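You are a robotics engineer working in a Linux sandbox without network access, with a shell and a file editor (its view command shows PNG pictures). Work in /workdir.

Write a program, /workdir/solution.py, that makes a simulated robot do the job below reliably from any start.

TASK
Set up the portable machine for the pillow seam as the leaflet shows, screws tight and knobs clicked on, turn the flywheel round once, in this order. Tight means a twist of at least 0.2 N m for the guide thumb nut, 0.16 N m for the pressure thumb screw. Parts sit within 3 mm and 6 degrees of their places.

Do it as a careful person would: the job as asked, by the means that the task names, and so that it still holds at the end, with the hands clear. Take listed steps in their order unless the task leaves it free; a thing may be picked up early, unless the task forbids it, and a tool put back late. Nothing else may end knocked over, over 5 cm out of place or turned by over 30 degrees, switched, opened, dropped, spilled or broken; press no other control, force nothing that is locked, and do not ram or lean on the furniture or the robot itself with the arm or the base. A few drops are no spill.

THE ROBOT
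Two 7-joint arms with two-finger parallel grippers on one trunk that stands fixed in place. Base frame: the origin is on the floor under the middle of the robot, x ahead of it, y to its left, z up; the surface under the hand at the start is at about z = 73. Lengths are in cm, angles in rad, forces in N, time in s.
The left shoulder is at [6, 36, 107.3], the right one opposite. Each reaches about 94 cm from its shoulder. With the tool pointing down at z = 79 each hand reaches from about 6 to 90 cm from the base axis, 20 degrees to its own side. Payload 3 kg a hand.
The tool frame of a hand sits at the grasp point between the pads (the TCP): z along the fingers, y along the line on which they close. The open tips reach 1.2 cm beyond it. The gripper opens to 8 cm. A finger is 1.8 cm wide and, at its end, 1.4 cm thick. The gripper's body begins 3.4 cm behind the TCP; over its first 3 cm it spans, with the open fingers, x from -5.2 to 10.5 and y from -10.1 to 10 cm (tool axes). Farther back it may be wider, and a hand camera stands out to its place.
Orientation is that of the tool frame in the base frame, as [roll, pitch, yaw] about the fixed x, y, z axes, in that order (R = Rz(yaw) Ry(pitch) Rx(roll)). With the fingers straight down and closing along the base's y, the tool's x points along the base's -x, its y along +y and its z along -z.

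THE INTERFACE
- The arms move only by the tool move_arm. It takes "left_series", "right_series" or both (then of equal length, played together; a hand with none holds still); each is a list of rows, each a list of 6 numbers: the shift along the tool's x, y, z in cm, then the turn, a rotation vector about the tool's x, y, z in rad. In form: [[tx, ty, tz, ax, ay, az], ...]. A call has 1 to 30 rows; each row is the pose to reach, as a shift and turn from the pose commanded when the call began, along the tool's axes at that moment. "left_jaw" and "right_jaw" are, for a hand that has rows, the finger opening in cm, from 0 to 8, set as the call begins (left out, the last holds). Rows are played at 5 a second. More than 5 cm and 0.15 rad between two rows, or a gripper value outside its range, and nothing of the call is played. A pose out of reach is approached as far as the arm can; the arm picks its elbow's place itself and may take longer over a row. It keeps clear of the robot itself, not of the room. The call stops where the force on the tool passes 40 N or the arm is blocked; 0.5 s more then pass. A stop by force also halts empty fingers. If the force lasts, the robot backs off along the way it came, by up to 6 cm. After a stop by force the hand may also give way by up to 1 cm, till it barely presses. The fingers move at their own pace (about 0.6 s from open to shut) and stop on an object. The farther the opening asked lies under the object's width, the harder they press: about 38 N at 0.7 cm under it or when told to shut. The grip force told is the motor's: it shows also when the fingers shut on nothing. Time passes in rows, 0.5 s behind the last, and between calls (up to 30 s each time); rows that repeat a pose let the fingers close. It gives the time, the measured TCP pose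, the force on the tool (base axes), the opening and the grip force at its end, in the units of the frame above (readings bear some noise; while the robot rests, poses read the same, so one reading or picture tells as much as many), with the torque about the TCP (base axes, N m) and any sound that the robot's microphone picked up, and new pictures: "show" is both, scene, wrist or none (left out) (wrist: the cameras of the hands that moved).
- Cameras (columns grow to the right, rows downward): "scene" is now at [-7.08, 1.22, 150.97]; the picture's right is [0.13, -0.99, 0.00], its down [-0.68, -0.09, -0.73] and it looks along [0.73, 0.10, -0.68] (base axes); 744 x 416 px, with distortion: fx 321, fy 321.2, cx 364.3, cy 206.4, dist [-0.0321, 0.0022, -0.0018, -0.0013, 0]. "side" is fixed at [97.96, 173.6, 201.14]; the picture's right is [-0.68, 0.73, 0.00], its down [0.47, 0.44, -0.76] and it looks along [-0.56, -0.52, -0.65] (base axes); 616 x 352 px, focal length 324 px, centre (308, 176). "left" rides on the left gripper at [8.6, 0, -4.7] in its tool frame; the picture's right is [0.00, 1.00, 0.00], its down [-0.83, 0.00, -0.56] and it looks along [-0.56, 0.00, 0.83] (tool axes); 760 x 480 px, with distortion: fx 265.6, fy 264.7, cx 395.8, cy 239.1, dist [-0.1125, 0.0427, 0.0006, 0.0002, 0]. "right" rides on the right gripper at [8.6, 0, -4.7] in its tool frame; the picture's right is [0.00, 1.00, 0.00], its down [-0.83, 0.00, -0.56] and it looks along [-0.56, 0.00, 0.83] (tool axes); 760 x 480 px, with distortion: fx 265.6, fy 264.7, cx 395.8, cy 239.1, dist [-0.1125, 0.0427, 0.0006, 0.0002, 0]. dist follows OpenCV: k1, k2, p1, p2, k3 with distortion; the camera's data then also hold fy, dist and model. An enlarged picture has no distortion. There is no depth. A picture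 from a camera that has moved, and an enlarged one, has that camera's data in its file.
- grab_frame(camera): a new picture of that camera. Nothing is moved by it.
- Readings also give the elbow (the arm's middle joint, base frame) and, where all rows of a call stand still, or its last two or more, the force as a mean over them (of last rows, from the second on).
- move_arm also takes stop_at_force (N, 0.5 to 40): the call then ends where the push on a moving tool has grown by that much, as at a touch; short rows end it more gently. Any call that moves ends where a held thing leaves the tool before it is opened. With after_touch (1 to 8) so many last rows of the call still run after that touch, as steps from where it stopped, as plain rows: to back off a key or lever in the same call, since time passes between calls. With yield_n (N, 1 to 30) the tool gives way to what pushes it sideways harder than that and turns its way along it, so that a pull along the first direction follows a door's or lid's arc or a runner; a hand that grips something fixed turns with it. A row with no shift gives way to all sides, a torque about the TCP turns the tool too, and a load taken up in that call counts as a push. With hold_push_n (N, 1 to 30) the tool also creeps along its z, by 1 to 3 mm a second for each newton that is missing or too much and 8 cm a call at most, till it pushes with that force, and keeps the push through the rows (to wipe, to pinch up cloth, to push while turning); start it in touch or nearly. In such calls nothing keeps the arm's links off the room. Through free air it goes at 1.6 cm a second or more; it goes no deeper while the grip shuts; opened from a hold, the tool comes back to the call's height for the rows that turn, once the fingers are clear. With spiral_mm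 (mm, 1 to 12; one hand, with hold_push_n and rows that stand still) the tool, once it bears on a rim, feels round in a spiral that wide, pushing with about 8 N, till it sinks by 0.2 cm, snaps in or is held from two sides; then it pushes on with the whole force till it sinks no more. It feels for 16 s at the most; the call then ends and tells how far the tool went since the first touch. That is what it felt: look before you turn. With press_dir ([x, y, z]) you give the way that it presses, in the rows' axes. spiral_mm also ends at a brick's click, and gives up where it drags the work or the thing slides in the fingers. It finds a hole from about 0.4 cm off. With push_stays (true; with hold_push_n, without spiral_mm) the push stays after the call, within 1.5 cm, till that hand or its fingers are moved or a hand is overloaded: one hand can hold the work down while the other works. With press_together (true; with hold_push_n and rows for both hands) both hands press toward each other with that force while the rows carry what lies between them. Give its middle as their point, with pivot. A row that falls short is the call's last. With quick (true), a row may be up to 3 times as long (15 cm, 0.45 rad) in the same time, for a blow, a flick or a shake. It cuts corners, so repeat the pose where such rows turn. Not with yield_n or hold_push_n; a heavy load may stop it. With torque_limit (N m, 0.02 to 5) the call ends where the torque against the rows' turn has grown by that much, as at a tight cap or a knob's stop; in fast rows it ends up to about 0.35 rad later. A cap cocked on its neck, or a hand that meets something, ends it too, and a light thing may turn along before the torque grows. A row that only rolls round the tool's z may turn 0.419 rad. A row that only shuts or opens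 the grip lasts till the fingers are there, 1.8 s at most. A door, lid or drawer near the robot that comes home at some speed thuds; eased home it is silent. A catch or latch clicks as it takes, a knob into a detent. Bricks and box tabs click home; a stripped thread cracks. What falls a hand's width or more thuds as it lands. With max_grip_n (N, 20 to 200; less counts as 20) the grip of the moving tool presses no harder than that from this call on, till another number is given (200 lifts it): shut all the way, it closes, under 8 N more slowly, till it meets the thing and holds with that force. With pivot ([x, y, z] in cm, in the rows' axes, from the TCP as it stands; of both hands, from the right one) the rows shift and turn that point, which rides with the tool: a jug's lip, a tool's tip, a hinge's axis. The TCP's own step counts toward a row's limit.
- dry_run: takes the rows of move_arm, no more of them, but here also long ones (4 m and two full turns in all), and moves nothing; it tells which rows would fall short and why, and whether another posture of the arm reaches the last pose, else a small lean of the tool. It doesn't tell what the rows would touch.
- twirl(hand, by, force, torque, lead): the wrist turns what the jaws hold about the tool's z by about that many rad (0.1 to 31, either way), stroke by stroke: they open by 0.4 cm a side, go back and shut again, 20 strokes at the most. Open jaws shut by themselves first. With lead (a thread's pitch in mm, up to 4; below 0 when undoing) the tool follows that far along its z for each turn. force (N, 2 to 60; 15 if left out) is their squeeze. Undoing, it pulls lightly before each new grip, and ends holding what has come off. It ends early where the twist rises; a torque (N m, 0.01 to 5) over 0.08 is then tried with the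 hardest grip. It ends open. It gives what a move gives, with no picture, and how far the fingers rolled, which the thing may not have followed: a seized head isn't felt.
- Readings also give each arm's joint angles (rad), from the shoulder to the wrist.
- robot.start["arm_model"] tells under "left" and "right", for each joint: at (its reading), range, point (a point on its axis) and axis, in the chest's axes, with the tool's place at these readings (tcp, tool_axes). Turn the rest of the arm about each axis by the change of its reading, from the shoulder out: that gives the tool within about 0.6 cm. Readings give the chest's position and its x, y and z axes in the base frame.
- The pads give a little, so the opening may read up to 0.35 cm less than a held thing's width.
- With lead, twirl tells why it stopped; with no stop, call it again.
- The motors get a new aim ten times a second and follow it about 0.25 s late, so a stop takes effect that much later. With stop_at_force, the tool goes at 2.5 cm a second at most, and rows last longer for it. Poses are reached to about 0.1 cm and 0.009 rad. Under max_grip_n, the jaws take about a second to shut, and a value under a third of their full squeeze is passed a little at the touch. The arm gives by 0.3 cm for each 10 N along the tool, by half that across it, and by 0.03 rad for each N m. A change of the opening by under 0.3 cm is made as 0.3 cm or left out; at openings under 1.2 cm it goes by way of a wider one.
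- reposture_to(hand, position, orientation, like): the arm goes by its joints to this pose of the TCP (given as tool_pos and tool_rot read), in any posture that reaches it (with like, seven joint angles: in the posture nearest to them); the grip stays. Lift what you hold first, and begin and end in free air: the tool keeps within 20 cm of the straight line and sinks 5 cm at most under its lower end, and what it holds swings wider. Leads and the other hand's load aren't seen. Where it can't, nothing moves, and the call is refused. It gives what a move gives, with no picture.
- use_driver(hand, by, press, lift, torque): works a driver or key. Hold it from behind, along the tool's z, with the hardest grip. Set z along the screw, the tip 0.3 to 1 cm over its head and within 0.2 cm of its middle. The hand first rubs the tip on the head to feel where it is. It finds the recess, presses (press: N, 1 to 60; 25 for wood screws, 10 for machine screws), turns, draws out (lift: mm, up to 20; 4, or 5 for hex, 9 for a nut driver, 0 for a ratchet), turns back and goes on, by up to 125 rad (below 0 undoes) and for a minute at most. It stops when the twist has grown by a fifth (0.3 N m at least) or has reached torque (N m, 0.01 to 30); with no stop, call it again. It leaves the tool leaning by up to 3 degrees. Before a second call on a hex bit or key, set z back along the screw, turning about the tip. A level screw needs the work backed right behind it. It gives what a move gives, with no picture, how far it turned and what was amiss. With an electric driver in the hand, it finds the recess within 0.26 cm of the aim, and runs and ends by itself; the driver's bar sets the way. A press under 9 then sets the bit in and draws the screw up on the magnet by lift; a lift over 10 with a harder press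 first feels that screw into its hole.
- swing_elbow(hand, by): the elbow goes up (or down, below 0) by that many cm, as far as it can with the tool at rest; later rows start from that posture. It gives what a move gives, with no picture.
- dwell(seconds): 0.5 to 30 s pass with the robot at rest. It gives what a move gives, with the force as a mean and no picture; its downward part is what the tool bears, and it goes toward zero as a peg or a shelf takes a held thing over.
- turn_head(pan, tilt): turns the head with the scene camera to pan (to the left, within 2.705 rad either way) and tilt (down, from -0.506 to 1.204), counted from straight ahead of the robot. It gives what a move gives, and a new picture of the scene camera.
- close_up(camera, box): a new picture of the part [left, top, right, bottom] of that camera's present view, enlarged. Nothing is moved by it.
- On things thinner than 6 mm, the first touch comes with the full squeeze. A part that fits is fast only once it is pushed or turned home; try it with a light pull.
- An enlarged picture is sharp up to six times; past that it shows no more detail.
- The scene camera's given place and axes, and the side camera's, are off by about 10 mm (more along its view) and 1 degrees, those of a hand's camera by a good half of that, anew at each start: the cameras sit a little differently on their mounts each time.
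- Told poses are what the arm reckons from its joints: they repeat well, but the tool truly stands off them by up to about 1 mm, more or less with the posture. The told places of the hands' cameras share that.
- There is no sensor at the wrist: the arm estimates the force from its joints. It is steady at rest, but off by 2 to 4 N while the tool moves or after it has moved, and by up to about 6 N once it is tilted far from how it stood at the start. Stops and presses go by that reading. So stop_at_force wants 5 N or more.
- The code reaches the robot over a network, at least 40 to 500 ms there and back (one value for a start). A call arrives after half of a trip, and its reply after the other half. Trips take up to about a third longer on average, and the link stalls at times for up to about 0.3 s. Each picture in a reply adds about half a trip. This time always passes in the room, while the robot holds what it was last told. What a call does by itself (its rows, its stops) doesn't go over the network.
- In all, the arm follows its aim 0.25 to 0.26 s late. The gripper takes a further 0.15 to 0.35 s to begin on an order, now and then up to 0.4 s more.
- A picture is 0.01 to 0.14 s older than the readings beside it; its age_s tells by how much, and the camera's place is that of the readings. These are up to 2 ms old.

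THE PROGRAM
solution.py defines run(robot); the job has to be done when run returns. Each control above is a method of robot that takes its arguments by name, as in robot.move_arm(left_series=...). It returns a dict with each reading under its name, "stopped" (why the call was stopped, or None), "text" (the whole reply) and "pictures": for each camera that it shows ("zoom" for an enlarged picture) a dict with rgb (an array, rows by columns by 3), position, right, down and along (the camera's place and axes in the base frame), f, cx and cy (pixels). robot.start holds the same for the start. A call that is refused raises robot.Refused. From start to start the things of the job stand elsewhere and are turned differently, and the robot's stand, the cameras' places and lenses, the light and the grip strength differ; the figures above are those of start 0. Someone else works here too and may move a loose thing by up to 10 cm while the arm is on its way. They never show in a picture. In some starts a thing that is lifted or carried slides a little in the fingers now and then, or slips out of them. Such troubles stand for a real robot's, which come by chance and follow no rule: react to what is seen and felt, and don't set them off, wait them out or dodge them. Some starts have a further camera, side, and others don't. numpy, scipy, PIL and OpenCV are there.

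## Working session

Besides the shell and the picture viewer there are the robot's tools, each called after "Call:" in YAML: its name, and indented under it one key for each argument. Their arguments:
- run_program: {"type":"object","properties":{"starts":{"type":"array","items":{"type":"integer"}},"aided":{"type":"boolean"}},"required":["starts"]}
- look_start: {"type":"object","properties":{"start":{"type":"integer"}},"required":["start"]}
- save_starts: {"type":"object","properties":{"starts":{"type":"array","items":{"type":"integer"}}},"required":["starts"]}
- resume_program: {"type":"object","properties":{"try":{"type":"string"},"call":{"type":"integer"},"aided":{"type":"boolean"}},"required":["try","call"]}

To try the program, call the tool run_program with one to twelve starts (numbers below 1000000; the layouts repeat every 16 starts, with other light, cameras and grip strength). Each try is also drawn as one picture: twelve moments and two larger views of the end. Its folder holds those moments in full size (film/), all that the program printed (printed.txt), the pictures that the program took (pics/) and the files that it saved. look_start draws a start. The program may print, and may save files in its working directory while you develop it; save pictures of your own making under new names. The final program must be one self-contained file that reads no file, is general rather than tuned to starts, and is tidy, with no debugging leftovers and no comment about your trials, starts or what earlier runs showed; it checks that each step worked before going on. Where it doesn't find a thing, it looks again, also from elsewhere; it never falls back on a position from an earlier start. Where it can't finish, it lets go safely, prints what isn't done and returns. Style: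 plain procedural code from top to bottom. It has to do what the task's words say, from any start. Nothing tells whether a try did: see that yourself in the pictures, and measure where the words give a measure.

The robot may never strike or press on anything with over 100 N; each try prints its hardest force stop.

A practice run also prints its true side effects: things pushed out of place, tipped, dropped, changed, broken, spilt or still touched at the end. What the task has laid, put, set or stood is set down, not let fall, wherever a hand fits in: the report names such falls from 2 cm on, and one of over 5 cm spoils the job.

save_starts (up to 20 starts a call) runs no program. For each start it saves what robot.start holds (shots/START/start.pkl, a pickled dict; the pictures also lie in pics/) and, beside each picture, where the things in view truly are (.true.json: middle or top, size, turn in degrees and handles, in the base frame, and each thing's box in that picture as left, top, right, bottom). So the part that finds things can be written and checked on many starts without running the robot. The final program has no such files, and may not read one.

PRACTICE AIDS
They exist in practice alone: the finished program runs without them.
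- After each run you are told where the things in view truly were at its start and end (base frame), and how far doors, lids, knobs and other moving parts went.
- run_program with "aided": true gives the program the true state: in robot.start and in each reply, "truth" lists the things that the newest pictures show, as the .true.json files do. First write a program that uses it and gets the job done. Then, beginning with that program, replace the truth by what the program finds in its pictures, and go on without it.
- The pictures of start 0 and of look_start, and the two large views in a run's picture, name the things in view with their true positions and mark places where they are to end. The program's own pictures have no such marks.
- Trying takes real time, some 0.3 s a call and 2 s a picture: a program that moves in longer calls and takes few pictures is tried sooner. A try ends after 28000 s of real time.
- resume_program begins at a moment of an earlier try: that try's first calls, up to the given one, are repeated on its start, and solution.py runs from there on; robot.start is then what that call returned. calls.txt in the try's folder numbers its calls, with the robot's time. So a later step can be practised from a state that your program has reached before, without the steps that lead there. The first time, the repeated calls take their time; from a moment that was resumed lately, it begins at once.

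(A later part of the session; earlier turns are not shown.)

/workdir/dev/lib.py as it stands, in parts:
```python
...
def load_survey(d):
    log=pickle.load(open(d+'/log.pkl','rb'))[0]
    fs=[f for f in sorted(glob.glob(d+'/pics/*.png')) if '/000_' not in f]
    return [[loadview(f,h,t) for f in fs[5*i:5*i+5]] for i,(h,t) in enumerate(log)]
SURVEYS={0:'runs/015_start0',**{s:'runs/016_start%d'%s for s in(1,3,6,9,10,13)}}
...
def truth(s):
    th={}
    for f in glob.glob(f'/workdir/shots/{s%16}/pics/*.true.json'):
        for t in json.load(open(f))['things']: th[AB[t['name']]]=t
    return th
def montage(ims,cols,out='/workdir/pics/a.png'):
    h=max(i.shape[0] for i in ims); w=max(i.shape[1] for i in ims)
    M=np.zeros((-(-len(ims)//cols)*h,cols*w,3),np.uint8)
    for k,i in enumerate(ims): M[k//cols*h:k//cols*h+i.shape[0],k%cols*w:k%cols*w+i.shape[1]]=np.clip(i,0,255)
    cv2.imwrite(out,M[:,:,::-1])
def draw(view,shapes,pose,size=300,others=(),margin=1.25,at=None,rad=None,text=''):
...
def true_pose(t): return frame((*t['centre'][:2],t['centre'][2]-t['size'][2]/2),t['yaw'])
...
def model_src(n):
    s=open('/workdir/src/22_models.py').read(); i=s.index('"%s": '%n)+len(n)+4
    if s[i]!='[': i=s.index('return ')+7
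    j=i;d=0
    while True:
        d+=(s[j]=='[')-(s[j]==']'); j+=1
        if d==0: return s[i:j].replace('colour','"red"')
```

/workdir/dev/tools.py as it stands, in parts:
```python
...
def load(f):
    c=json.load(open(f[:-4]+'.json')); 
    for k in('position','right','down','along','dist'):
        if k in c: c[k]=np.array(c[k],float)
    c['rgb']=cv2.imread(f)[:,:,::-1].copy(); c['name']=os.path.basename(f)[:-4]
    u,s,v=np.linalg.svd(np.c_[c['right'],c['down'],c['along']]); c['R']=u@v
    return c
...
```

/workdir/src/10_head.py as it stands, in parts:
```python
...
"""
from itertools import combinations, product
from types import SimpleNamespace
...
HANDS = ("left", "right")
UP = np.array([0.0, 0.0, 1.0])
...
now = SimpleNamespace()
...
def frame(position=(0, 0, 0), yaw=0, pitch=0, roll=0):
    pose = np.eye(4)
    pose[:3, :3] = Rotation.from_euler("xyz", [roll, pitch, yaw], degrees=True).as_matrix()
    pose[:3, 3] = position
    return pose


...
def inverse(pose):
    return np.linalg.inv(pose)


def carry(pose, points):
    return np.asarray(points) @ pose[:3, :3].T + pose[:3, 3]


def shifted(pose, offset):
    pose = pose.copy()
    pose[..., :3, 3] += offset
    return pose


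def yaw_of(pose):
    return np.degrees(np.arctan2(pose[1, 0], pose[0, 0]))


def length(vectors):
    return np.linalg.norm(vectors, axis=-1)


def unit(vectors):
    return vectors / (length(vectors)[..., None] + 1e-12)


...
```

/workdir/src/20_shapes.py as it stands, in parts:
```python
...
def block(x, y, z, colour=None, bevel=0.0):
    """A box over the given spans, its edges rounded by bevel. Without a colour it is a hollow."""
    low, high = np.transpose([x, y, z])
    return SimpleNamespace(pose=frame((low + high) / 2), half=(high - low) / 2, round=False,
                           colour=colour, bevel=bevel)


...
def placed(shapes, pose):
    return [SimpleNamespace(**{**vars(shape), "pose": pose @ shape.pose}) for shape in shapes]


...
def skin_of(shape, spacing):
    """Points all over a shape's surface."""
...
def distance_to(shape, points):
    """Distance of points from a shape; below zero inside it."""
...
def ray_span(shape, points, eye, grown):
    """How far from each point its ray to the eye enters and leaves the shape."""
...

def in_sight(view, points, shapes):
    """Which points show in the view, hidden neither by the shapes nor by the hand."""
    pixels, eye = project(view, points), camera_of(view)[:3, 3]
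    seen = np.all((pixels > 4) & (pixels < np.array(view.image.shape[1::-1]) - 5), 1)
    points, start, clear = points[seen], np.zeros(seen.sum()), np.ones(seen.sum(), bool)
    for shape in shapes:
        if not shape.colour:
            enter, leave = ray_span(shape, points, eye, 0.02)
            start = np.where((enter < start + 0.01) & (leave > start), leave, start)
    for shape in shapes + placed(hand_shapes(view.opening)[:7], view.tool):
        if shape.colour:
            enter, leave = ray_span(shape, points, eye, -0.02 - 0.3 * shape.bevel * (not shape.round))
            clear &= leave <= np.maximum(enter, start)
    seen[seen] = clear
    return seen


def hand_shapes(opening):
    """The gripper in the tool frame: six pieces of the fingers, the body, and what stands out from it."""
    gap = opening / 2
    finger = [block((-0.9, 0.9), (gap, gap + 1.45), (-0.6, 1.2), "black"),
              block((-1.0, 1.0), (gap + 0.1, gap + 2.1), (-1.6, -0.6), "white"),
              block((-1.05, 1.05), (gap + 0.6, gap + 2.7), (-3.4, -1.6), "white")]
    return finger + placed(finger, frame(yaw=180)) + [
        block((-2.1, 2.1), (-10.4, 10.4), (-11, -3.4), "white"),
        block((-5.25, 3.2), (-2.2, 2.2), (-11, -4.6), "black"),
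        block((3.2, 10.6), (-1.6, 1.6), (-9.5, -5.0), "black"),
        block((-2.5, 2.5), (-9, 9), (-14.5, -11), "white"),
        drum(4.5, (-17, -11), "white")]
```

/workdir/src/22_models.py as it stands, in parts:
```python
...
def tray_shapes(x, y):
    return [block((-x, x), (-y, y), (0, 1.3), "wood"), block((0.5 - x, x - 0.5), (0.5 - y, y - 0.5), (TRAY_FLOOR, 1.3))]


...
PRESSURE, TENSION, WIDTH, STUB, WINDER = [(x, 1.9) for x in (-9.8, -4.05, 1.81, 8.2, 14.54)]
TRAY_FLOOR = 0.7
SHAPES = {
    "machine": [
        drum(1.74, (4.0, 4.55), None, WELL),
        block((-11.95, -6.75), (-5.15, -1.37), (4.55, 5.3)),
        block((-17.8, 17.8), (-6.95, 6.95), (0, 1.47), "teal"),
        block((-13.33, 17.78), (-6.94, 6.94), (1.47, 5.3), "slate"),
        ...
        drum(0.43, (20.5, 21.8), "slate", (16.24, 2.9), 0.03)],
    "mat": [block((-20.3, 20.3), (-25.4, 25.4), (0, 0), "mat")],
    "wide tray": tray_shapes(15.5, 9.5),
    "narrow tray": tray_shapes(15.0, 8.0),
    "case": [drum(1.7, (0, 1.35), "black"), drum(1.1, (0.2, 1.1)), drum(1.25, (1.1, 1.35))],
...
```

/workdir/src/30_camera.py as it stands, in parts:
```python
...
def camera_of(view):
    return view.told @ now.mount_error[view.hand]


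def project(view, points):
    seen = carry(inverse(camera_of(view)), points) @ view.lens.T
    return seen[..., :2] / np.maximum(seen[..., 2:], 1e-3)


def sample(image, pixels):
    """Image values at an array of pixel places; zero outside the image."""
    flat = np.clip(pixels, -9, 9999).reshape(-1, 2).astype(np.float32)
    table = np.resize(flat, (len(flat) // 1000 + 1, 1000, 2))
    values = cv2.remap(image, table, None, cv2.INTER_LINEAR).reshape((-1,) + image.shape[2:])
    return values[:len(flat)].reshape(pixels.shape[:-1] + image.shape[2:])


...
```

```bash
cd /workdir && python3 - <<'E'
import re
s=open('src/22_models.py').read()
s=s.replace('block((-20.3, 20.3), (-25.4, 25.4), (0, 0), "mat")],','block((-21.0, 21.0), (-26.0, 26.0), (0, 0), "mat")],\n    "basket": [block((-10.5, 10.5), (-10.4, 10.4), (7.9, 8.0), "brown")],').replace('tray_shapes(15.5, 9.5)','tray_shapes(15.3, 9.85)').replace('tray_shapes(15.0, 8.0)','tray_shapes(15.3, 8.25)')
s=s.replace('(0, 1.3), "wood")','(0, 1.3), "beige")')
s=s.rstrip('\n')+'''

# Log ratios of red and blue to green and log brightness, against the table's wood; then how much each may vary.
COLOURS = {
    "mat": (-0.47, 0.10, -0.62, 0.14, 0.07, 0.45), "beige": (-0.05, 0.06, -0.12, 0.03, 0.04, 0.45),
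    "green": (-0.55, -0.14, -0.55, 0.2, 0.12, 0.55), "cream": (-0.10, 0.13, 0.3, 0.04, 0.05, 0.4),
    "orange": (0.55, -0.38, -0.7, 0.3, 0.25, 0.7), "blue": (-0.45, 0.58, -0.25, 0.25, 0.19, 0.7),
    "teal": (-0.42, 0.28, -0.5, 0.17, 0.09, 0.7), "red": (0.68, 0.16, -0.57, 0.35, 0.14, 0.7),
    "yellow": (0.05, -0.7, -0.15, 0.13, 0.38, 0.6), "black": (-0.12, 0.24, -1.05, 0.08, 0.1, 0.65),
    "slate": (-0.155, 0.29, -0.35, 0.06, 0.07, 0.7), "white": (-0.12, 0.21, 0.15, 0.06, 0.09, 0.55),
    "steel": (-0.12, 0.22, 0.0, 0.07, 0.11, 0.85), "sky": (-0.23, 0.30, 0.22, 0.08, 0.08, 0.45),
    "olive": (-0.10, 0.08, -0.55, 0.05, 0.08, 0.45), "brown": (0.09, -0.14, -0.55, 0.07, 0.1, 0.5),
}


'''
open('src/22_models.py','w').write(s)
s=open('src/20_shapes.py').read()
a=s.index('def in_sight'); b=s.index('def hand_shapes')
s=s[:a]+'''def in_sight(view, points, shapes):
    """Which points show in the view, hidden neither by the shapes nor by the hand."""
    pixels, eye = project(view, points), camera_of(view)[:3, 3]
    seen = np.all((pixels > 4) & (pixels < np.array(view.image.shape[1::-1]) - 5), 1)
    if not seen.any():
        return seen
    points, start, clear = points[seen], np.zeros(seen.sum()), np.ones(seen.sum(), bool)
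    shapes = shapes + placed(hand_shapes(view.opening)[:7], view.tool)
    aside = length(np.cross([shape.pose[:3, 3] - eye for shape in shapes], unit(points.mean(0) - eye)))
    near = aside - length([shape.half for shape in shapes]) < length(points - points.mean(0)).max()
    for shape in sorted(compress(shapes, near), key=lambda shape: bool(shape.colour)):
        if shape.colour:
            enter, leave = ray_span(shape, points, eye, -0.02 - 0.3 * shape.bevel * (not shape.round))
            clear &= leave <= np.maximum(enter, start)
        else:
            enter, leave = ray_span(shape, points, eye, 0.02)
            start = np.where((enter < start + 0.01) & (leave > np.maximum(enter, start)), leave, start)
    seen[seen] = clear
    return seen


@cache
'''+s[b:]
open('src/20_shapes.py','w').write(s)
s=open('src/10_head.py').read()
s=s.replace('from itertools import combinations, product','from functools import cache\nfrom itertools import combinations, compress, product')
open('src/10_head.py','w').write(s)
E
cat > src/34_find.py <<'E'
# ---------------------------------------------------------------- finding things

def solids(name):
    return [shape for shape in SHAPES[name] if shape.colour]


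def is_round(name):
    return all(shape.round for shape in SHAPES[name])


@cache
def skin(name, spacing=0.4):
    return np.vstack([skin_of(shape, spacing) for shape in solids(name)])


def middle(name):
    return (skin(name).min(0) + skin(name).max(0)) / 2


def known_shapes(*but):
    return [shape for name, pose in now.poses.items() if name not in but + ("mat",)
            for shape in placed(SHAPES[name], pose)]


def tones(view, points):
    red, green, blue = np.log(sample(view.image, project(view, points)).T.astype(np.float32) + 12)
    return np.stack([red - green, blue - green, (red + green + blue) / 3], -1) - now.wood[view.hand]


def likeness(tone, colours):
    return np.max([np.exp(-length((tone - COLOURS[c][:3]) / COLOURS[c][3:]) ** 3 / 2) for c in colours], 0)


def balance_colours(hand, views):
    """Takes the warmest of the common colours on the table for its wood."""
    table = np.array(list(product(range(45, 100), range(-50, 65), [now.table])))
    tone = np.vstack([tones(view, table[in_sight(view, table, [])]) for view in views])
    warmth = tone[:, 0] - tone[:, 1]
    now.wood[hand] = now.wood[hand] + np.median(tone[warmth > np.percentile(warmth, 90) - 0.15], 0)


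def colour_map(colours, height, views, places, hiders):
    """How well the views agree that each place, at this height, has one of the colours."""
    points = np.c_[places.reshape(-1, 2), np.full(places.size // 2, now.table + height)]
    votes, voters = np.zeros(len(points)), np.full(len(points), 0.2)
    for view in views:
        seen = in_sight(view, points, hiders)
        weight = unit(camera_of(view)[:3, 3] - points[seen])[:, 2] ** 2
        votes[seen] += weight * likeness(tones(view, points[seen]), colours)
        voters[seen] += weight
    return (votes / voters).reshape(places.shape[:2]).astype(np.float32)


def likely_poses(footprint, turns, votes, places, count):
    """The best places and turns for a footprint (points in the plane) on a colour map, each with its score."""
    pitch = places[1, 0, 0] - places[0, 0, 0]
    size = int((length(footprint).max() + 1.5) / pitch)
    found = []
    for yaw in turns:
        cells = np.round(carry(frame(yaw=yaw), np.pad(footprint, ((0, 0), (0, 1)))) / pitch).astype(int) + size
        inner = np.zeros((2 * size + 1, 2 * size + 1), np.float32)
        inner[cells[:, 0], cells[:, 1]] = 1
        inner = cv2.morphologyEx(inner, cv2.MORPH_CLOSE, np.ones((2, 2)), anchor=(-1, -1)) if False else cv2.morphologyEx(inner, cv2.MORPH_CLOSE, np.ones((3, 3)))
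        border = cv2.dilate(inner, np.ones((7, 7))) - inner
        score = cv2.filter2D(votes, -1, inner / inner.sum() - 0.8 * border / border.sum(), borderType=cv2.BORDER_CONSTANT)
        peaks = np.argwhere((score == cv2.dilate(score, np.ones((7, 7)))) & (score > 0.1))
        found += [(score[i, j], yaw, places[i, j]) for i, j in peaks]
    best = []
    for score, yaw, place in sorted(found, key=lambda entry: -entry[0]):
        if len(best) < count and all(length(place - p) > 1.5 or 25 < abs(yaw - y) < 335 for _, y, p in best):
            best.append((score, yaw, place))
    return [(score, frame((*place, now.table), yaw)) for score, yaw, place in best]


def grid(x, y, pitch):
    return np.stack(np.meshgrid(np.arange(*x, pitch), np.arange(*y, pitch), indexing="ij"), -1)


def find_large(name, views):
    """Finds the mat, a tray, the basket or the machine by the colour of its top, then by its edges."""
    colours, top, height, turns = {
        "mat": (["mat"], 0, 0, range(-20, 21, 2)),
        "machine": (["white"], 4, 20.5, range(0, 360, 3)),
        "wide tray": (["beige", "slate", "steel", "olive", "sky", "black"], 0, 1, range(-30, 31, 2)),
        "narrow tray": (["beige"], 0, 1, range(-30, 31, 2)),
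        "basket": (["brown", "orange"], 0, 7, range(-45, 45, 3))}[name]
    places, others = grid((25, 115), (-70, 95), 0.5), known_shapes(name)
    votes = colour_map(colours, height, views, places, others)
    level = frame((0, 0, 0))
    fits = [fit(SHAPES[name], pose, views, (2, 2, 0.05, 0.01, 0.01, 4), None, (1.5, 0.8, 0.4), others)
            for _, pose in likely_poses(skin_of(SHAPES[name][top], 0.3)[:, :2], turns, votes, places, 4)]
    return max(fits, key=lambda entry: entry[1], default=(None, 0))


def floor_under(point):
    """The height of the table or tray floor at a point."""
    on_tray = any(distance_to(placed(SHAPES[tray], now.poses[tray])[0], np.r_[point[:2], now.table + 0.5]) < 0
                  for tray in TRAYS if tray in now.poses)
    return now.table + TRAY_FLOOR * on_tray


def fit_part(name, pose, views, doubt=(0.6, 0.6, 0.3, 8, 8, 10), reaches=(0.5, 0.3, 0.15, 0.08), axes=None):
    """Fits a part to the views. Returns its pose and how well edges and colours agree, from 0 to 1."""
    others = known_shapes(name)
    axes = frame(carry(pose, middle(name))) if axes is None else axes
    pose, share = fit(SHAPES[name], pose, views, doubt, axes, reaches, others)
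    points, colours = carry(pose, skin(name)), {shape.colour for shape in solids(name)}
    inward = 0.9 * points + 0.1 * points.mean(0)
    seen = [(view, in_sight(view, points, others + placed(SHAPES[name], pose))) for view in views]
    likes = [likeness(tones(view, inward[keep]), colours) for view, keep in seen if keep.any()]
    return pose, share * min(1, 0.2 + 2 * np.concatenate(likes + [[0]]).mean())


def guesses(name, views, places, leans):
    """Poses in which the part may lie, the likeliest first, going by colour."""
    found, maps = [], {}
    for lean in leans:
        lying = frame(pitch=lean) @ frame(-middle(name))
        body = carry(lying, skin(name, 0.2))
        height = 4.2 if np.ptp(body[:, 2]) > 3.5 and name != "pin" else 1.6
        if height not in maps:
            hiders = [shape for shape in known_shapes(name) if shape.half.min() > 1.5]
            maps[height] = colour_map({s.colour for s in solids(name)}, height, views, places, hiders) * on_bench(places)
        turns = [0] if is_round(name) and lean % 180 == 0 else range(0, 360, 8)
        for score, pose in likely_poses(body[:, :2], turns, maps[height], places, 3 if len(turns) == 1 else 6):
            rise = floor_under(pose[:3, 3]) - now.table - body[:, 2].min()
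            for prop in (0.8, 0) if name in ("plate", "felt") else (0,):
                found.append((score, shifted(pose @ lying, (rise + prop) * UP)))
    return [pose for _, pose in sorted(found, key=lambda entry: -entry[0])]


def on_bench(places):
    """Which places lie on the table top round the mat."""
    local = (places - now.poses["mat"][:2, 3]) @ now.poses["mat"][:2, :2]
    return np.all((local > (-24.3, -78)) & (local < (35, 55)), -1)


E
sed -i 's/^TRAY_FLOOR = 0.7/TRAYS, TRAY_FLOOR = ("wide tray", "narrow tray"), 0.7/' src/22_models.py
sed -i 's/cv2.morphologyEx(inner, cv2.MORPH_CLOSE, np.ones((2, 2)), anchor=(-1, -1)) if False else //; /level = frame/d' src/34_find.py
cat >> dev/lib.py <<'E'
def setup(s):
    cal=pickle.load(open('/workdir/dev/cal.pkl','rb')); st=load_survey(SURVEYS[s]); now.mount_error=cal[s][0]; now.table=73.; now.poses={}; now.wood={h:np.zeros(3) for h in HANDS}
    wide=[v[0] for v in st]; tiles=sum([v[1:] for v in st],[])
    for h in HANDS: balance_colours(h,[v for v in wide if v.hand==h])
    return wide,tiles,cal[s][1]
E
cat > dev/t_large.py <<'E'
exec(open('dev/lib.py').read())
L={}; ims=[]
for s in SURVEYS:
    wide,tiles,_=setup(s); T=truth(s); t=time.time(); out=''
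    for n in('machine','mat','wide tray','narrow tray','basket'):
        P,q=find_large(n,wide); now.poses[n]=P; R=P if n=='mat' else inverse(true_pose(T[n]) if n=='machine' else now.poses['mat'])@P
        out+=' | %s %.2f %.2f %.1f q%.2f'%(n,R[0,3],R[1,3],yaw_of(R),q)
    print(s,out,'%.0fs'%(time.time()-t)); L[s]=now.poses
    ims+=[draw(wide[k],SHAPES['basket'],now.poses['basket'],250,margin=1.5) for k in(2,4)]
pickle.dump(L,open('dev/large.pkl','wb')); montage(ims[:12],6)
E
python3 dev/t_large.py
```

```text
0  | machine 0.03 0.07 -0.3 q0.74 | mat 67.53 27.57 0.1 q0.89 | wide tray -4.61 20.88 0.1 q0.76 | narrow tray -4.59 -44.88 -0.0 q0.79 | basket 11.52 50.85 8.4 q0.54 31s
1  | machine 0.10 -0.05 0.3 q0.71 | mat 72.38 7.49 0.1 q0.83 | wide tray -4.66 21.05 -0.1 q0.77 | narrow tray -4.62 -44.76 -0.1 q0.80 | basket 13.01 45.87 -1.0 q0.52 31s
3  | machine -0.13 0.04 -0.2 q0.62 | mat 62.52 27.43 -0.0 q0.85 | wide tray -4.55 20.88 -0.1 q0.81 | narrow tray -4.54 -45.26 -0.0 q0.77 | basket 13.57 46.24 -2.3 q0.51 34s
6  | machine -0.13 -0.09 -0.4 q0.70 | mat 72.45 12.36 -0.1 q0.85 | wide tray -4.72 21.03 0.2 q0.79 | narrow tray -4.64 -45.17 0.6 q0.77 | basket 13.33 45.43 -3.9 q0.47 35sTraceback (most recent call last):
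  File "/workdir/dev/t_large.py", line 6, in <module>
    P,q=find_large(n,wide); now.poses[n]=P; R=P if n=='mat' else inverse(true_pose(T[n]) if n=='machine' else now.poses['mat'])@P
                                                                 ~~~~~~~~~~~~~~~~~~~~~~~~~~~~~~~~~~~~~~~~~~~~~~~~~~~~~~~~~~~~~~^~
ValueError: matmul: Input operand 1 does not have enough dimensions (has 0, gufunc core with signature (n?,k),(k,m?)->(n?,m?) requires 1)
```

```bash
cd /workdir; ls; ls src dev runs; wc -l src/*.py; cat src/10_head.py src/20_shapes.py
```

```text
dev
pics
runs
shots
solution.py
src
start0
summ.py
dev:
base0.py
cal.pkl
cal5.pkl
lib.py
m5.npy
mach.pkl
mont.py
mot0.py
ortho.py
t1.py
t2.py
t3.py
t_cal.py
t_col.py
t_dims.py
t_fit.py
t_large.py
t_leaf.py
t_mach.py
tools.py

runs:
002_start0
003_start0
004_start0
005_start5
006_start5
007_start5
008_start5
009_start5
010_start0
010_start5
011_start5
012_start5
013_start3
014_start0
014_start1
014_start10
014_start13
014_start14
014_start2
014_start3
014_start4
014_start5
014_start9
015_start0
016_start1
016_start10
016_start13
016_start3
016_start6
016_start9

src:
10_head.py
20_shapes.py
22_models.py
30_camera.py
32_fit.py
34_find.py
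   79 src/10_head.py
  115 src/20_shapes.py
   80 src/22_models.py
   77 src/30_camera.py
   68 src/32_fit.py
  136 src/34_find.py
  555 total
"""Sets up the portable sewing machine for the pillow seam, as the leaflet shows.

Lengths are in cm and angles in degrees unless a name says otherwise. A pose is a 4 x 4 matrix.
"""
from functools import cache
from itertools import combinations, compress, product
from types import SimpleNamespace

import cv2
import numpy as np
from scipy.optimize import least_squares
from scipy.spatial import cKDTree
from scipy.spatial.transform import Rotation

HANDS = ("left", "right")
UP = np.array([0.0, 0.0, 1.0])

# What the program knows at present; run() fills it in.
now = SimpleNamespace()


# ---------------------------------------------------------------- poses

def frame(position=(0, 0, 0), yaw=0, pitch=0, roll=0):
    pose = np.eye(4)
    pose[:3, :3] = Rotation.from_euler("xyz", [roll, pitch, yaw], degrees=True).as_matrix()
    pose[:3, 3] = position
    return pose


def pointing_down(position, yaw=0, tilt=0):
    """A tool pose. The camera looks toward yaw, and tilt swings the fingertips that way."""
    return frame(position, yaw, 180 - tilt)


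def from_twist(twist):
    pose = np.eye(4)
    pose[:3, :3] = Rotation.from_rotvec(twist[3:]).as_matrix()
    pose[:3, 3] = twist[:3]
    return pose


def to_twist(pose):
    return np.r_[pose[:3, 3], Rotation.from_matrix(pose[:3, :3]).as_rotvec()]


def inverse(pose):
    return np.linalg.inv(pose)


def carry(pose, points):
    return np.asarray(points) @ pose[:3, :3].T + pose[:3, 3]


def shifted(pose, offset):
    pose = pose.copy()
    pose[..., :3, 3] += offset
    return pose


def yaw_of(pose):
    return np.degrees(np.arctan2(pose[1, 0], pose[0, 0]))


def length(vectors):
    return np.linalg.norm(vectors, axis=-1)


def unit(vectors):
    return vectors / (length(vectors)[..., None] + 1e-12)


def between(first, last, step, turn_rad):
    """Evenly spaced poses after first, up to last."""
    twist = to_twist(inverse(first) @ last)
    count = int(np.ceil(max(length(twist[:3]) / step, length(twist[3:]) / turn_rad, 1)))
    return [first @ from_twist(twist * (i + 1) / count) for i in range(count)]


# ---------------------------------------------------------------- shapes

def block(x, y, z, colour=None, bevel=0.0):
    """A box over the given spans, its edges rounded by bevel. Without a colour it is a hollow."""
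    low, high = np.transpose([x, y, z])
    return SimpleNamespace(pose=frame((low + high) / 2), half=(high - low) / 2, round=False,
                           colour=colour, bevel=bevel)


def drum(radius, z, colour=None, at=(0, 0), bevel=0.0):
    """An upright cylinder, its top chamfered by bevel. Without a colour it is a hollow."""
    return SimpleNamespace(pose=frame((*at, (z[0] + z[1]) / 2)), half=np.array([radius, radius, (z[1] - z[0]) / 2]),
                           round=True, colour=colour, bevel=bevel)


def placed(shapes, pose):
    return [SimpleNamespace(**{**vars(shape), "pose": pose @ shape.pose}) for shape in shapes]


def spread(span, spacing, least=1, most=999):
    """Evenly spaced fractions between -1 and 1 for a line of this span."""
    count = int(np.clip(np.ceil(span / spacing), least, most))
    return (np.arange(count) + 0.5) * 2 / count - 1


def edges_of(shapes, spacing=0.15):
    """Rows of point, direction and radius. With a radius, the edge is the outline of a rod round that point."""
    rows = []
    for shape in shapes:
        half, bevel, local = shape.half, shape.bevel, []
        if shape.round:
            for radius, z in dict.fromkeys([(half[0], -half[2]), (half[0] - bevel, half[2])]):
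                local += [(radius * np.cos(a), radius * np.sin(a), z, -np.sin(a), np.cos(a), 0, 0)
                          for a in np.pi * spread(6 * radius, spacing, 16, 60)]
            if shape.colour and half[2] > 0.15:
                local += [(0, 0, t * (half[2] - bevel / 2) - bevel / 2, 0, 0, 1, side * half[0])
                          for t in spread(2 * half[2], spacing, 8, 30) for side in (-1, 1)]
        else:
            for axis, a, b in product(range(3 if shape.colour else 2), (-1, 1), (-1, 1)):
                local += [(*np.roll([t, a, b], axis) * (half - bevel), *np.eye(3)[axis], radius)
                          for t in spread(2 * half[axis], spacing, 1, 40) for radius in dict.fromkeys([bevel, -bevel])]
        local = np.array(local, float)
        rows.append(np.c_[carry(shape.pose, local[:, :3]), local[:, 3:6] @ shape.pose[:3, :3].T, local[:, 6]])
    return np.vstack(rows)


def skin_of(shape, spacing):
    """Points all over a shape's surface."""
    axes = [np.linspace(-1, 1, int(np.ceil(2 * half / spacing)) + 1) for half in shape.half]
    points = np.stack(np.meshgrid(*axes), -1).reshape(-1, 3)
    points = points[abs(points).max(1) > 0.999]
    if shape.round:
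        points[:, :2] = unit(points[:, :2]) * abs(points[:, :2]).max(1, keepdims=True)
    return carry(shape.pose, points * shape.half)


def distance_to(shape, points):
    """Distance of points from a shape; below zero inside it."""
    local = carry(inverse(shape.pose), points)
    beyond = abs(local) - shape.half
    if shape.round:
        beyond = np.stack([length(local[..., :2]) - shape.half[0], beyond[..., 2]], -1)
    return length(np.maximum(beyond, 0)) + np.minimum(beyond.max(-1), 0)


def ray_span(shape, points, eye, grown):
    """How far from each point its ray to the eye enters and leaves the shape."""
    back = inverse(shape.pose)
    start, half = carry(back, points), np.maximum(shape.half + grown, 1e-3)
    way = unit(carry(back, eye) - start) + 1e-9
    ends = np.sort([(-half - start) / way, (half - start) / way], 0)
    enter, leave = ends[0].max(1), ends[1].min(1)
    if shape.round:
        a, b = np.sum(way[:, :2] ** 2, 1), np.sum(way[:, :2] * start[:, :2], 1)
        root = np.sqrt(np.maximum(b * b - a * (np.sum(start[:, :2] ** 2, 1) - half[0] ** 2), 0))
        enter, leave = np.maximum(enter, (-b - root) / a), np.minimum(leave, (-b + root) / a)
    return enter, leave


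def in_sight(view, points, shapes):
    """Which points show in the view, hidden neither by the shapes nor by the hand."""
    pixels, eye = project(view, points), camera_of(view)[:3, 3]
    seen = np.all((pixels > 4) & (pixels < np.array(view.image.shape[1::-1]) - 5), 1)
    if not seen.any():
        return seen
    points, start, clear = points[seen], np.zeros(seen.sum()), np.ones(seen.sum(), bool)
    shapes = shapes + placed(hand_shapes(view.opening)[:7], view.tool)
    aside = length(np.cross([shape.pose[:3, 3] - eye for shape in shapes], unit(points.mean(0) - eye)))
    near = aside - length([shape.half for shape in shapes]) < length(points - points.mean(0)).max()
    for shape in sorted(compress(shapes, near), key=lambda shape: bool(shape.colour)):
        if shape.colour:
            enter, leave = ray_span(shape, points, eye, -0.02 - 0.3 * shape.bevel * (not shape.round))
            clear &= leave <= np.maximum(enter, start)
        else:
            enter, leave = ray_span(shape, points, eye, 0.02)
            start = np.where((enter < start + 0.01) & (leave > np.maximum(enter, start)), leave, start)
    seen[seen] = clear
    return seen


@cache
def hand_shapes(opening):
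    """The gripper in the tool frame: six pieces of the fingers, the body, and what stands out from it."""
    gap = opening / 2
    finger = [block((-0.9, 0.9), (gap, gap + 1.45), (-0.6, 1.2), "black"),
              block((-1.0, 1.0), (gap + 0.1, gap + 2.1), (-1.6, -0.6), "white"),
              block((-1.05, 1.05), (gap + 0.6, gap + 2.7), (-3.4, -1.6), "white")]
    return finger + placed(finger, frame(yaw=180)) + [
        block((-2.1, 2.1), (-10.4, 10.4), (-11, -3.4), "white"),
        block((-5.25, 3.2), (-2.2, 2.2), (-11, -4.6), "black"),
        block((3.2, 10.6), (-1.6, 1.6), (-9.5, -5.0), "black"),
        block((-2.5, 2.5), (-9, 9), (-14.5, -11), "white"),
        drum(4.5, (-17, -11), "white")]
```

```bash
cd /workdir; cat src/22_models.py src/30_camera.py
```

```text
def knob_shapes(colour):
    return [drum(1.58, (0, 1.6), colour, bevel=0.22), drum(1.09, (1.6, 1.6)), drum(0.93, (1.6, 1.6))]


def tray_shapes(x, y):
    return [block((-x, x), (-y, y), (0, 1.3), "beige"), block((0.5 - x, x - 0.5), (0.5 - y, y - 0.5), (TRAY_FLOOR, 1.3))]


# The machine's frame has x toward the flywheel and y away from its front; every origin is the middle of the foot.
WELL, STUD, WHEEL = (-9.35, -3.26), (-3.27, -4.84), (19.0, 1.9, 17.0)
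PRESSURE, TENSION, WIDTH, STUB, WINDER = [(x, 1.9) for x in (-9.8, -4.05, 1.81, 8.2, 14.54)]
TRAYS, TRAY_FLOOR = ("wide tray", "narrow tray"), 0.7
SHAPES = {
    "machine": [
        drum(1.74, (4.0, 4.55), None, WELL),
        block((-11.95, -6.75), (-5.15, -1.37), (4.55, 5.3)),
        block((-17.8, 17.8), (-6.95, 6.95), (0, 1.47), "teal"),
        block((-13.33, 17.78), (-6.94, 6.94), (1.47, 5.3), "slate"),
        block((-12.3, 17.3), (-1.17, 5.01), (15.27, 20.5), "white", 0.5),
        block((-12.3, -6.67), (-1.17, 5.01), (11.3, 16.0), "white", 0.5),
        block((10.85, 17.3), (-1.17, 5.01), (4.0, 16.0), "white", 0.5),
        *placed([drum(3.2, (-1.6, 1.0), "teal", bevel=0.3)], frame(WHEEL, pitch=90)),
        *placed([drum(2.0, (1.1, 2.05), "teal", bevel=0.2)], frame((14.45, 0, 12.5), roll=90)),
        block((-10.06, -8.65), (0.43, 3.53), (6.9, 7.0), "steel"),
        drum(0.25, (7.0, 11.3), "steel", (-9.38, 2.85)),
        drum(0.25, (5.3, 5.77), "steel", (-7.44, -0.05), 0.1),
        drum(0.25, (5.3, 5.77), "steel", (-11.24, -6.24), 0.1),
        drum(0.25, (5.3, 6.1), "steel", (-5.27, -4.84), 0.1),
        drum(0.29, (5.3, 7.9), "steel", STUD, 0.1),
        drum(0.34, (1.47, 3.15), "steel", (-15.6, -4.0), 0.1),
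        drum(0.34, (1.47, 3.15), "steel", (-15.6, 4.0), 0.1),
        drum(0.29, (20.5, 21.63), "steel", PRESSURE, 0.1),
        drum(0.28, (20.5, 21.37), "steel", TENSION, 0.1),
        drum(0.28, (20.5, 21.37), "steel", WIDTH, 0.1),
        drum(0.28, (20.5, 21.37), "steel", STUB, 0.1),
        drum(0.25, (20.83, 22.45), "steel", WINDER, 0.1),
        drum(0.85, (20.5, 20.83), "steel", WINDER),
        drum(0.43, (20.5, 21.8), "slate", (16.24, 2.9), 0.03)],
    "mat": [block((-21.0, 21.0), (-26.0, 26.0), (0, 0), "mat")],
    "basket": [block((-10.5, 10.5), (-10.4, 10.4), (7.9, 8.0), "brown")],
    "wide tray": tray_shapes(15.3, 9.85),
    "narrow tray": tray_shapes(15.3, 8.25),
    "case": [drum(1.7, (0, 1.35), "black"), drum(1.1, (0.2, 1.1)), drum(1.25, (1.1, 1.35))],
    "bobbin": [drum(1.02, (1.05, 1.15), "white"), drum(0.96, (0.08, 1.05), "orange"), drum(1.02, (0, 0.08), "white"),
               drum(0.31, (0, 1.15))],
    "plate": [block((-2.8, 2.8), (-5.3, 5.3), (0, 0.5), "steel"), block((-1.7, 1.7), (-3.4, 0.0), (0, 0.5)),
              drum(0.32, (0, 0.5), None, (1.9, 1.5)), drum(0.32, (0, 0.5), None, (-1.9, -4.7))],
    "cover": [block((-1.95, 1.95), (-1.95, 1.95), (0.5, 0.68), "sky"), block((-1.6, 1.6), (-1.6, 1.6), (0, 0.5), "sky"),
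              block((-1.07, 1.07), (-0.28, 0.28), (0.68, 1.58), "sky")],
    "guide": [block((-1.28, 3.17), (-3.57, -0.85), (0, 1.0), "olive"),
              block((-1.28, -0.37), (-0.85, 3.57), (0, 1.0), "olive"),
              block((-3.17, -1.28), (1.65, 3.57), (0.55, 1.22), "olive"),
              drum(0.33, (0, 1.0), None, (-0.42, -2.2)), drum(0.37, (0, 1.0), None, (1.58, -2.2))],
    "nut": [drum(1.28, (0.3, 1.4), "steel", bevel=0.04), drum(0.75, (0, 0.3), "steel"), drum(0.33, (0, 1.4))],
    "extension": [block((-2.13, 2.13), (-6.97, 6.97), (0, 3.78), "slate")],
    "width knob": knob_shapes("red"),
    "tension knob": knob_shapes("teal"),
    "screw": [drum(1.28, (0.3, 1.7), "steel", bevel=0.2), drum(0.75, (0, 0.3), "steel")],
    "spare bobbin": [drum(1.02, (1.08, 1.15), "blue"), drum(0.42, (0.07, 1.08), "blue"), drum(1.02, (0, 0.07), "blue"),
                     drum(0.31, (0, 1.15))],
    "pin": [drum(1.18, (0, 1.2), "white", bevel=0.05), drum(0.3, (1.2, 6.9), "white", bevel=0.2), drum(0.42, (0, 0.9))],
    "felt": [drum(1.59, (0, 0.38), "green"), drum(0.37, (0, 0.38))],
    "spool": [drum(1.3, (4.14, 4.38), "cream"), drum(1.22, (0.25, 4.14), "orange"), drum(1.3, (0, 0.25), "cream"),
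              drum(0.36, (0, 4.38))],
    "cap": [drum(1.46, (0, 1.3), "yellow", bevel=0.15)],
}

# Log ratios of red and blue to green and log brightness, against the table's wood; then how much each may vary.
COLOURS = {
    "mat": (-0.47, 0.10, -0.62, 0.14, 0.07, 0.45), "beige": (-0.05, 0.06, -0.12, 0.03, 0.04, 0.45),
    "green": (-0.55, -0.14, -0.55, 0.2, 0.12, 0.55), "cream": (-0.10, 0.13, 0.3, 0.04, 0.05, 0.4),
    "orange": (0.55, -0.38, -0.7, 0.3, 0.25, 0.7), "blue": (-0.45, 0.58, -0.25, 0.25, 0.19, 0.7),
    "teal": (-0.42, 0.28, -0.5, 0.17, 0.09, 0.7), "red": (0.68, 0.16, -0.57, 0.35, 0.14, 0.7),
    "yellow": (0.05, -0.7, -0.15, 0.13, 0.38, 0.6), "black": (-0.12, 0.24, -1.05, 0.08, 0.1, 0.65),
    "slate": (-0.155, 0.29, -0.35, 0.06, 0.07, 0.7), "white": (-0.12, 0.21, 0.15, 0.06, 0.09, 0.55),
    "steel": (-0.12, 0.22, 0.0, 0.07, 0.11, 0.85), "sky": (-0.23, 0.30, 0.22, 0.08, 0.08, 0.45),
    "olive": (-0.10, 0.08, -0.55, 0.05, 0.08, 0.45), "brown": (0.09, -0.14, -0.55, 0.07, 0.1, 0.5),
}


# ---------------------------------------------------------------- cameras

def make_view(picture, hand, tool_pose, opening):
    """A picture without distortion, with its camera and the hand as they stood."""
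    lens = np.array([[picture["f"], 0, picture["cx"]],
                     [0, picture.get("fy", picture["f"]), picture["cy"]], [0, 0, 1]])
    image = picture["rgb"]
    if "dist" in picture:
        image = cv2.undistort(image, lens, np.array(picture["dist"]))
    told = frame(picture["position"])
    told[:3, :3] = Rotation.from_matrix(np.c_[picture["right"], picture["down"], picture["along"]]).as_matrix()
    return SimpleNamespace(image=image, lens=lens, told=told, hand=hand, tool=tool_pose, opening=opening)


def camera_of(view):
    return view.told @ now.mount_error[view.hand]


def project(view, points):
    seen = carry(inverse(camera_of(view)), points) @ view.lens.T
    return seen[..., :2] / np.maximum(seen[..., 2:], 1e-3)


def sample(image, pixels):
    """Image values at an array of pixel places; zero outside the image."""
    flat = np.clip(pixels, -9, 9999).reshape(-1, 2).astype(np.float32)
    table = np.resize(flat, (len(flat) // 1000 + 1, 1000, 2))
    values = cv2.remap(image, table, None, cv2.INTER_LINEAR).reshape((-1,) + image.shape[2:])
    return values[:len(flat)].reshape(pixels.shape[:-1] + image.shape[2:])


def matched_rays(stations):
    """Pairs of rays to the same spot. A station is a list of views from one place."""
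    sift, features, pairs = cv2.SIFT_create(1200, contrastThreshold=0.02), [], []
    for views in stations:
        rays, looks = [], []
        for view in views:
            spots, look = sift.detectAndCompute(cv2.cvtColor(view.image, cv2.COLOR_RGB2GRAY), None)
            if spots:
                pixels = np.array([(spot.pt[0] - 0.25, spot.pt[1] - 0.25, 1) for spot in spots])
                rays.append(unit(pixels @ np.linalg.inv(view.lens).T))
                looks.append(look)
        features.append((views[0].told, np.vstack(rays), np.vstack(looks)))
    for (told_a, rays_a, looks_a), (told_b, rays_b, looks_b) in combinations(features, 2):
        found = [best for best, second in cv2.BFMatcher().knnMatch(looks_a, looks_b, k=2)
                 if best.distance < 0.75 * second.distance]
        a, b = rays_a[[m.queryIdx for m in found]], rays_b[[m.trainIdx for m in found]]
        moving = length(a - b) > 0.01
        pairs.append((told_a, told_b, a[moving], b[moving]))
    return pairs


def meet_rays(pairs, mount_error):
    """By what angle each pair of rays misses each other, and where they come closest."""
    misses, spots = [], []
    for told_a, told_b, a, b in pairs:
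        first, second = told_a @ mount_error, told_b @ mount_error
        a, b, base = a @ first[:3, :3].T, b @ second[:3, :3].T, second[:3, 3] - first[:3, 3]
        across = np.cross(a, b)
        far_a, far_b = (np.sum(np.cross(base, ray) * across, 1) / length(across) ** 2 for ray in (b, a))
        sound = (np.minimum(far_a, far_b) > 8) & (np.maximum(far_a, far_b) < 90) & (length(across) > 0.15)
        misses.append(np.where(sound, unit(across) @ base / np.hypot(far_a, far_b), 1))
        spots.append(first[:3, 3] + a * far_a[:, None])
    return np.concatenate(misses), np.vstack(spots)


def calibrate(hand, stations):
    """Finds how the camera sits on its mount, and returns the spots that it saw in the room."""
    pairs, twist = matched_rays(stations), np.zeros(6)
    for tolerance in (0.01, 0.003, 0.001, 0.0005):
        twist = least_squares(lambda t: meet_rays(pairs, from_twist(t))[0], twist, loss="arctan",
                              f_scale=2 * tolerance, x_scale=[1, 1, 1, 0.03, 0.03, 0.03], max_nfev=40).x
    misses, spots = meet_rays(pairs, from_twist(twist))
    now.mount_error[hand] = from_twist(twist)
    return spots[abs(misses) < 0.0015]
```

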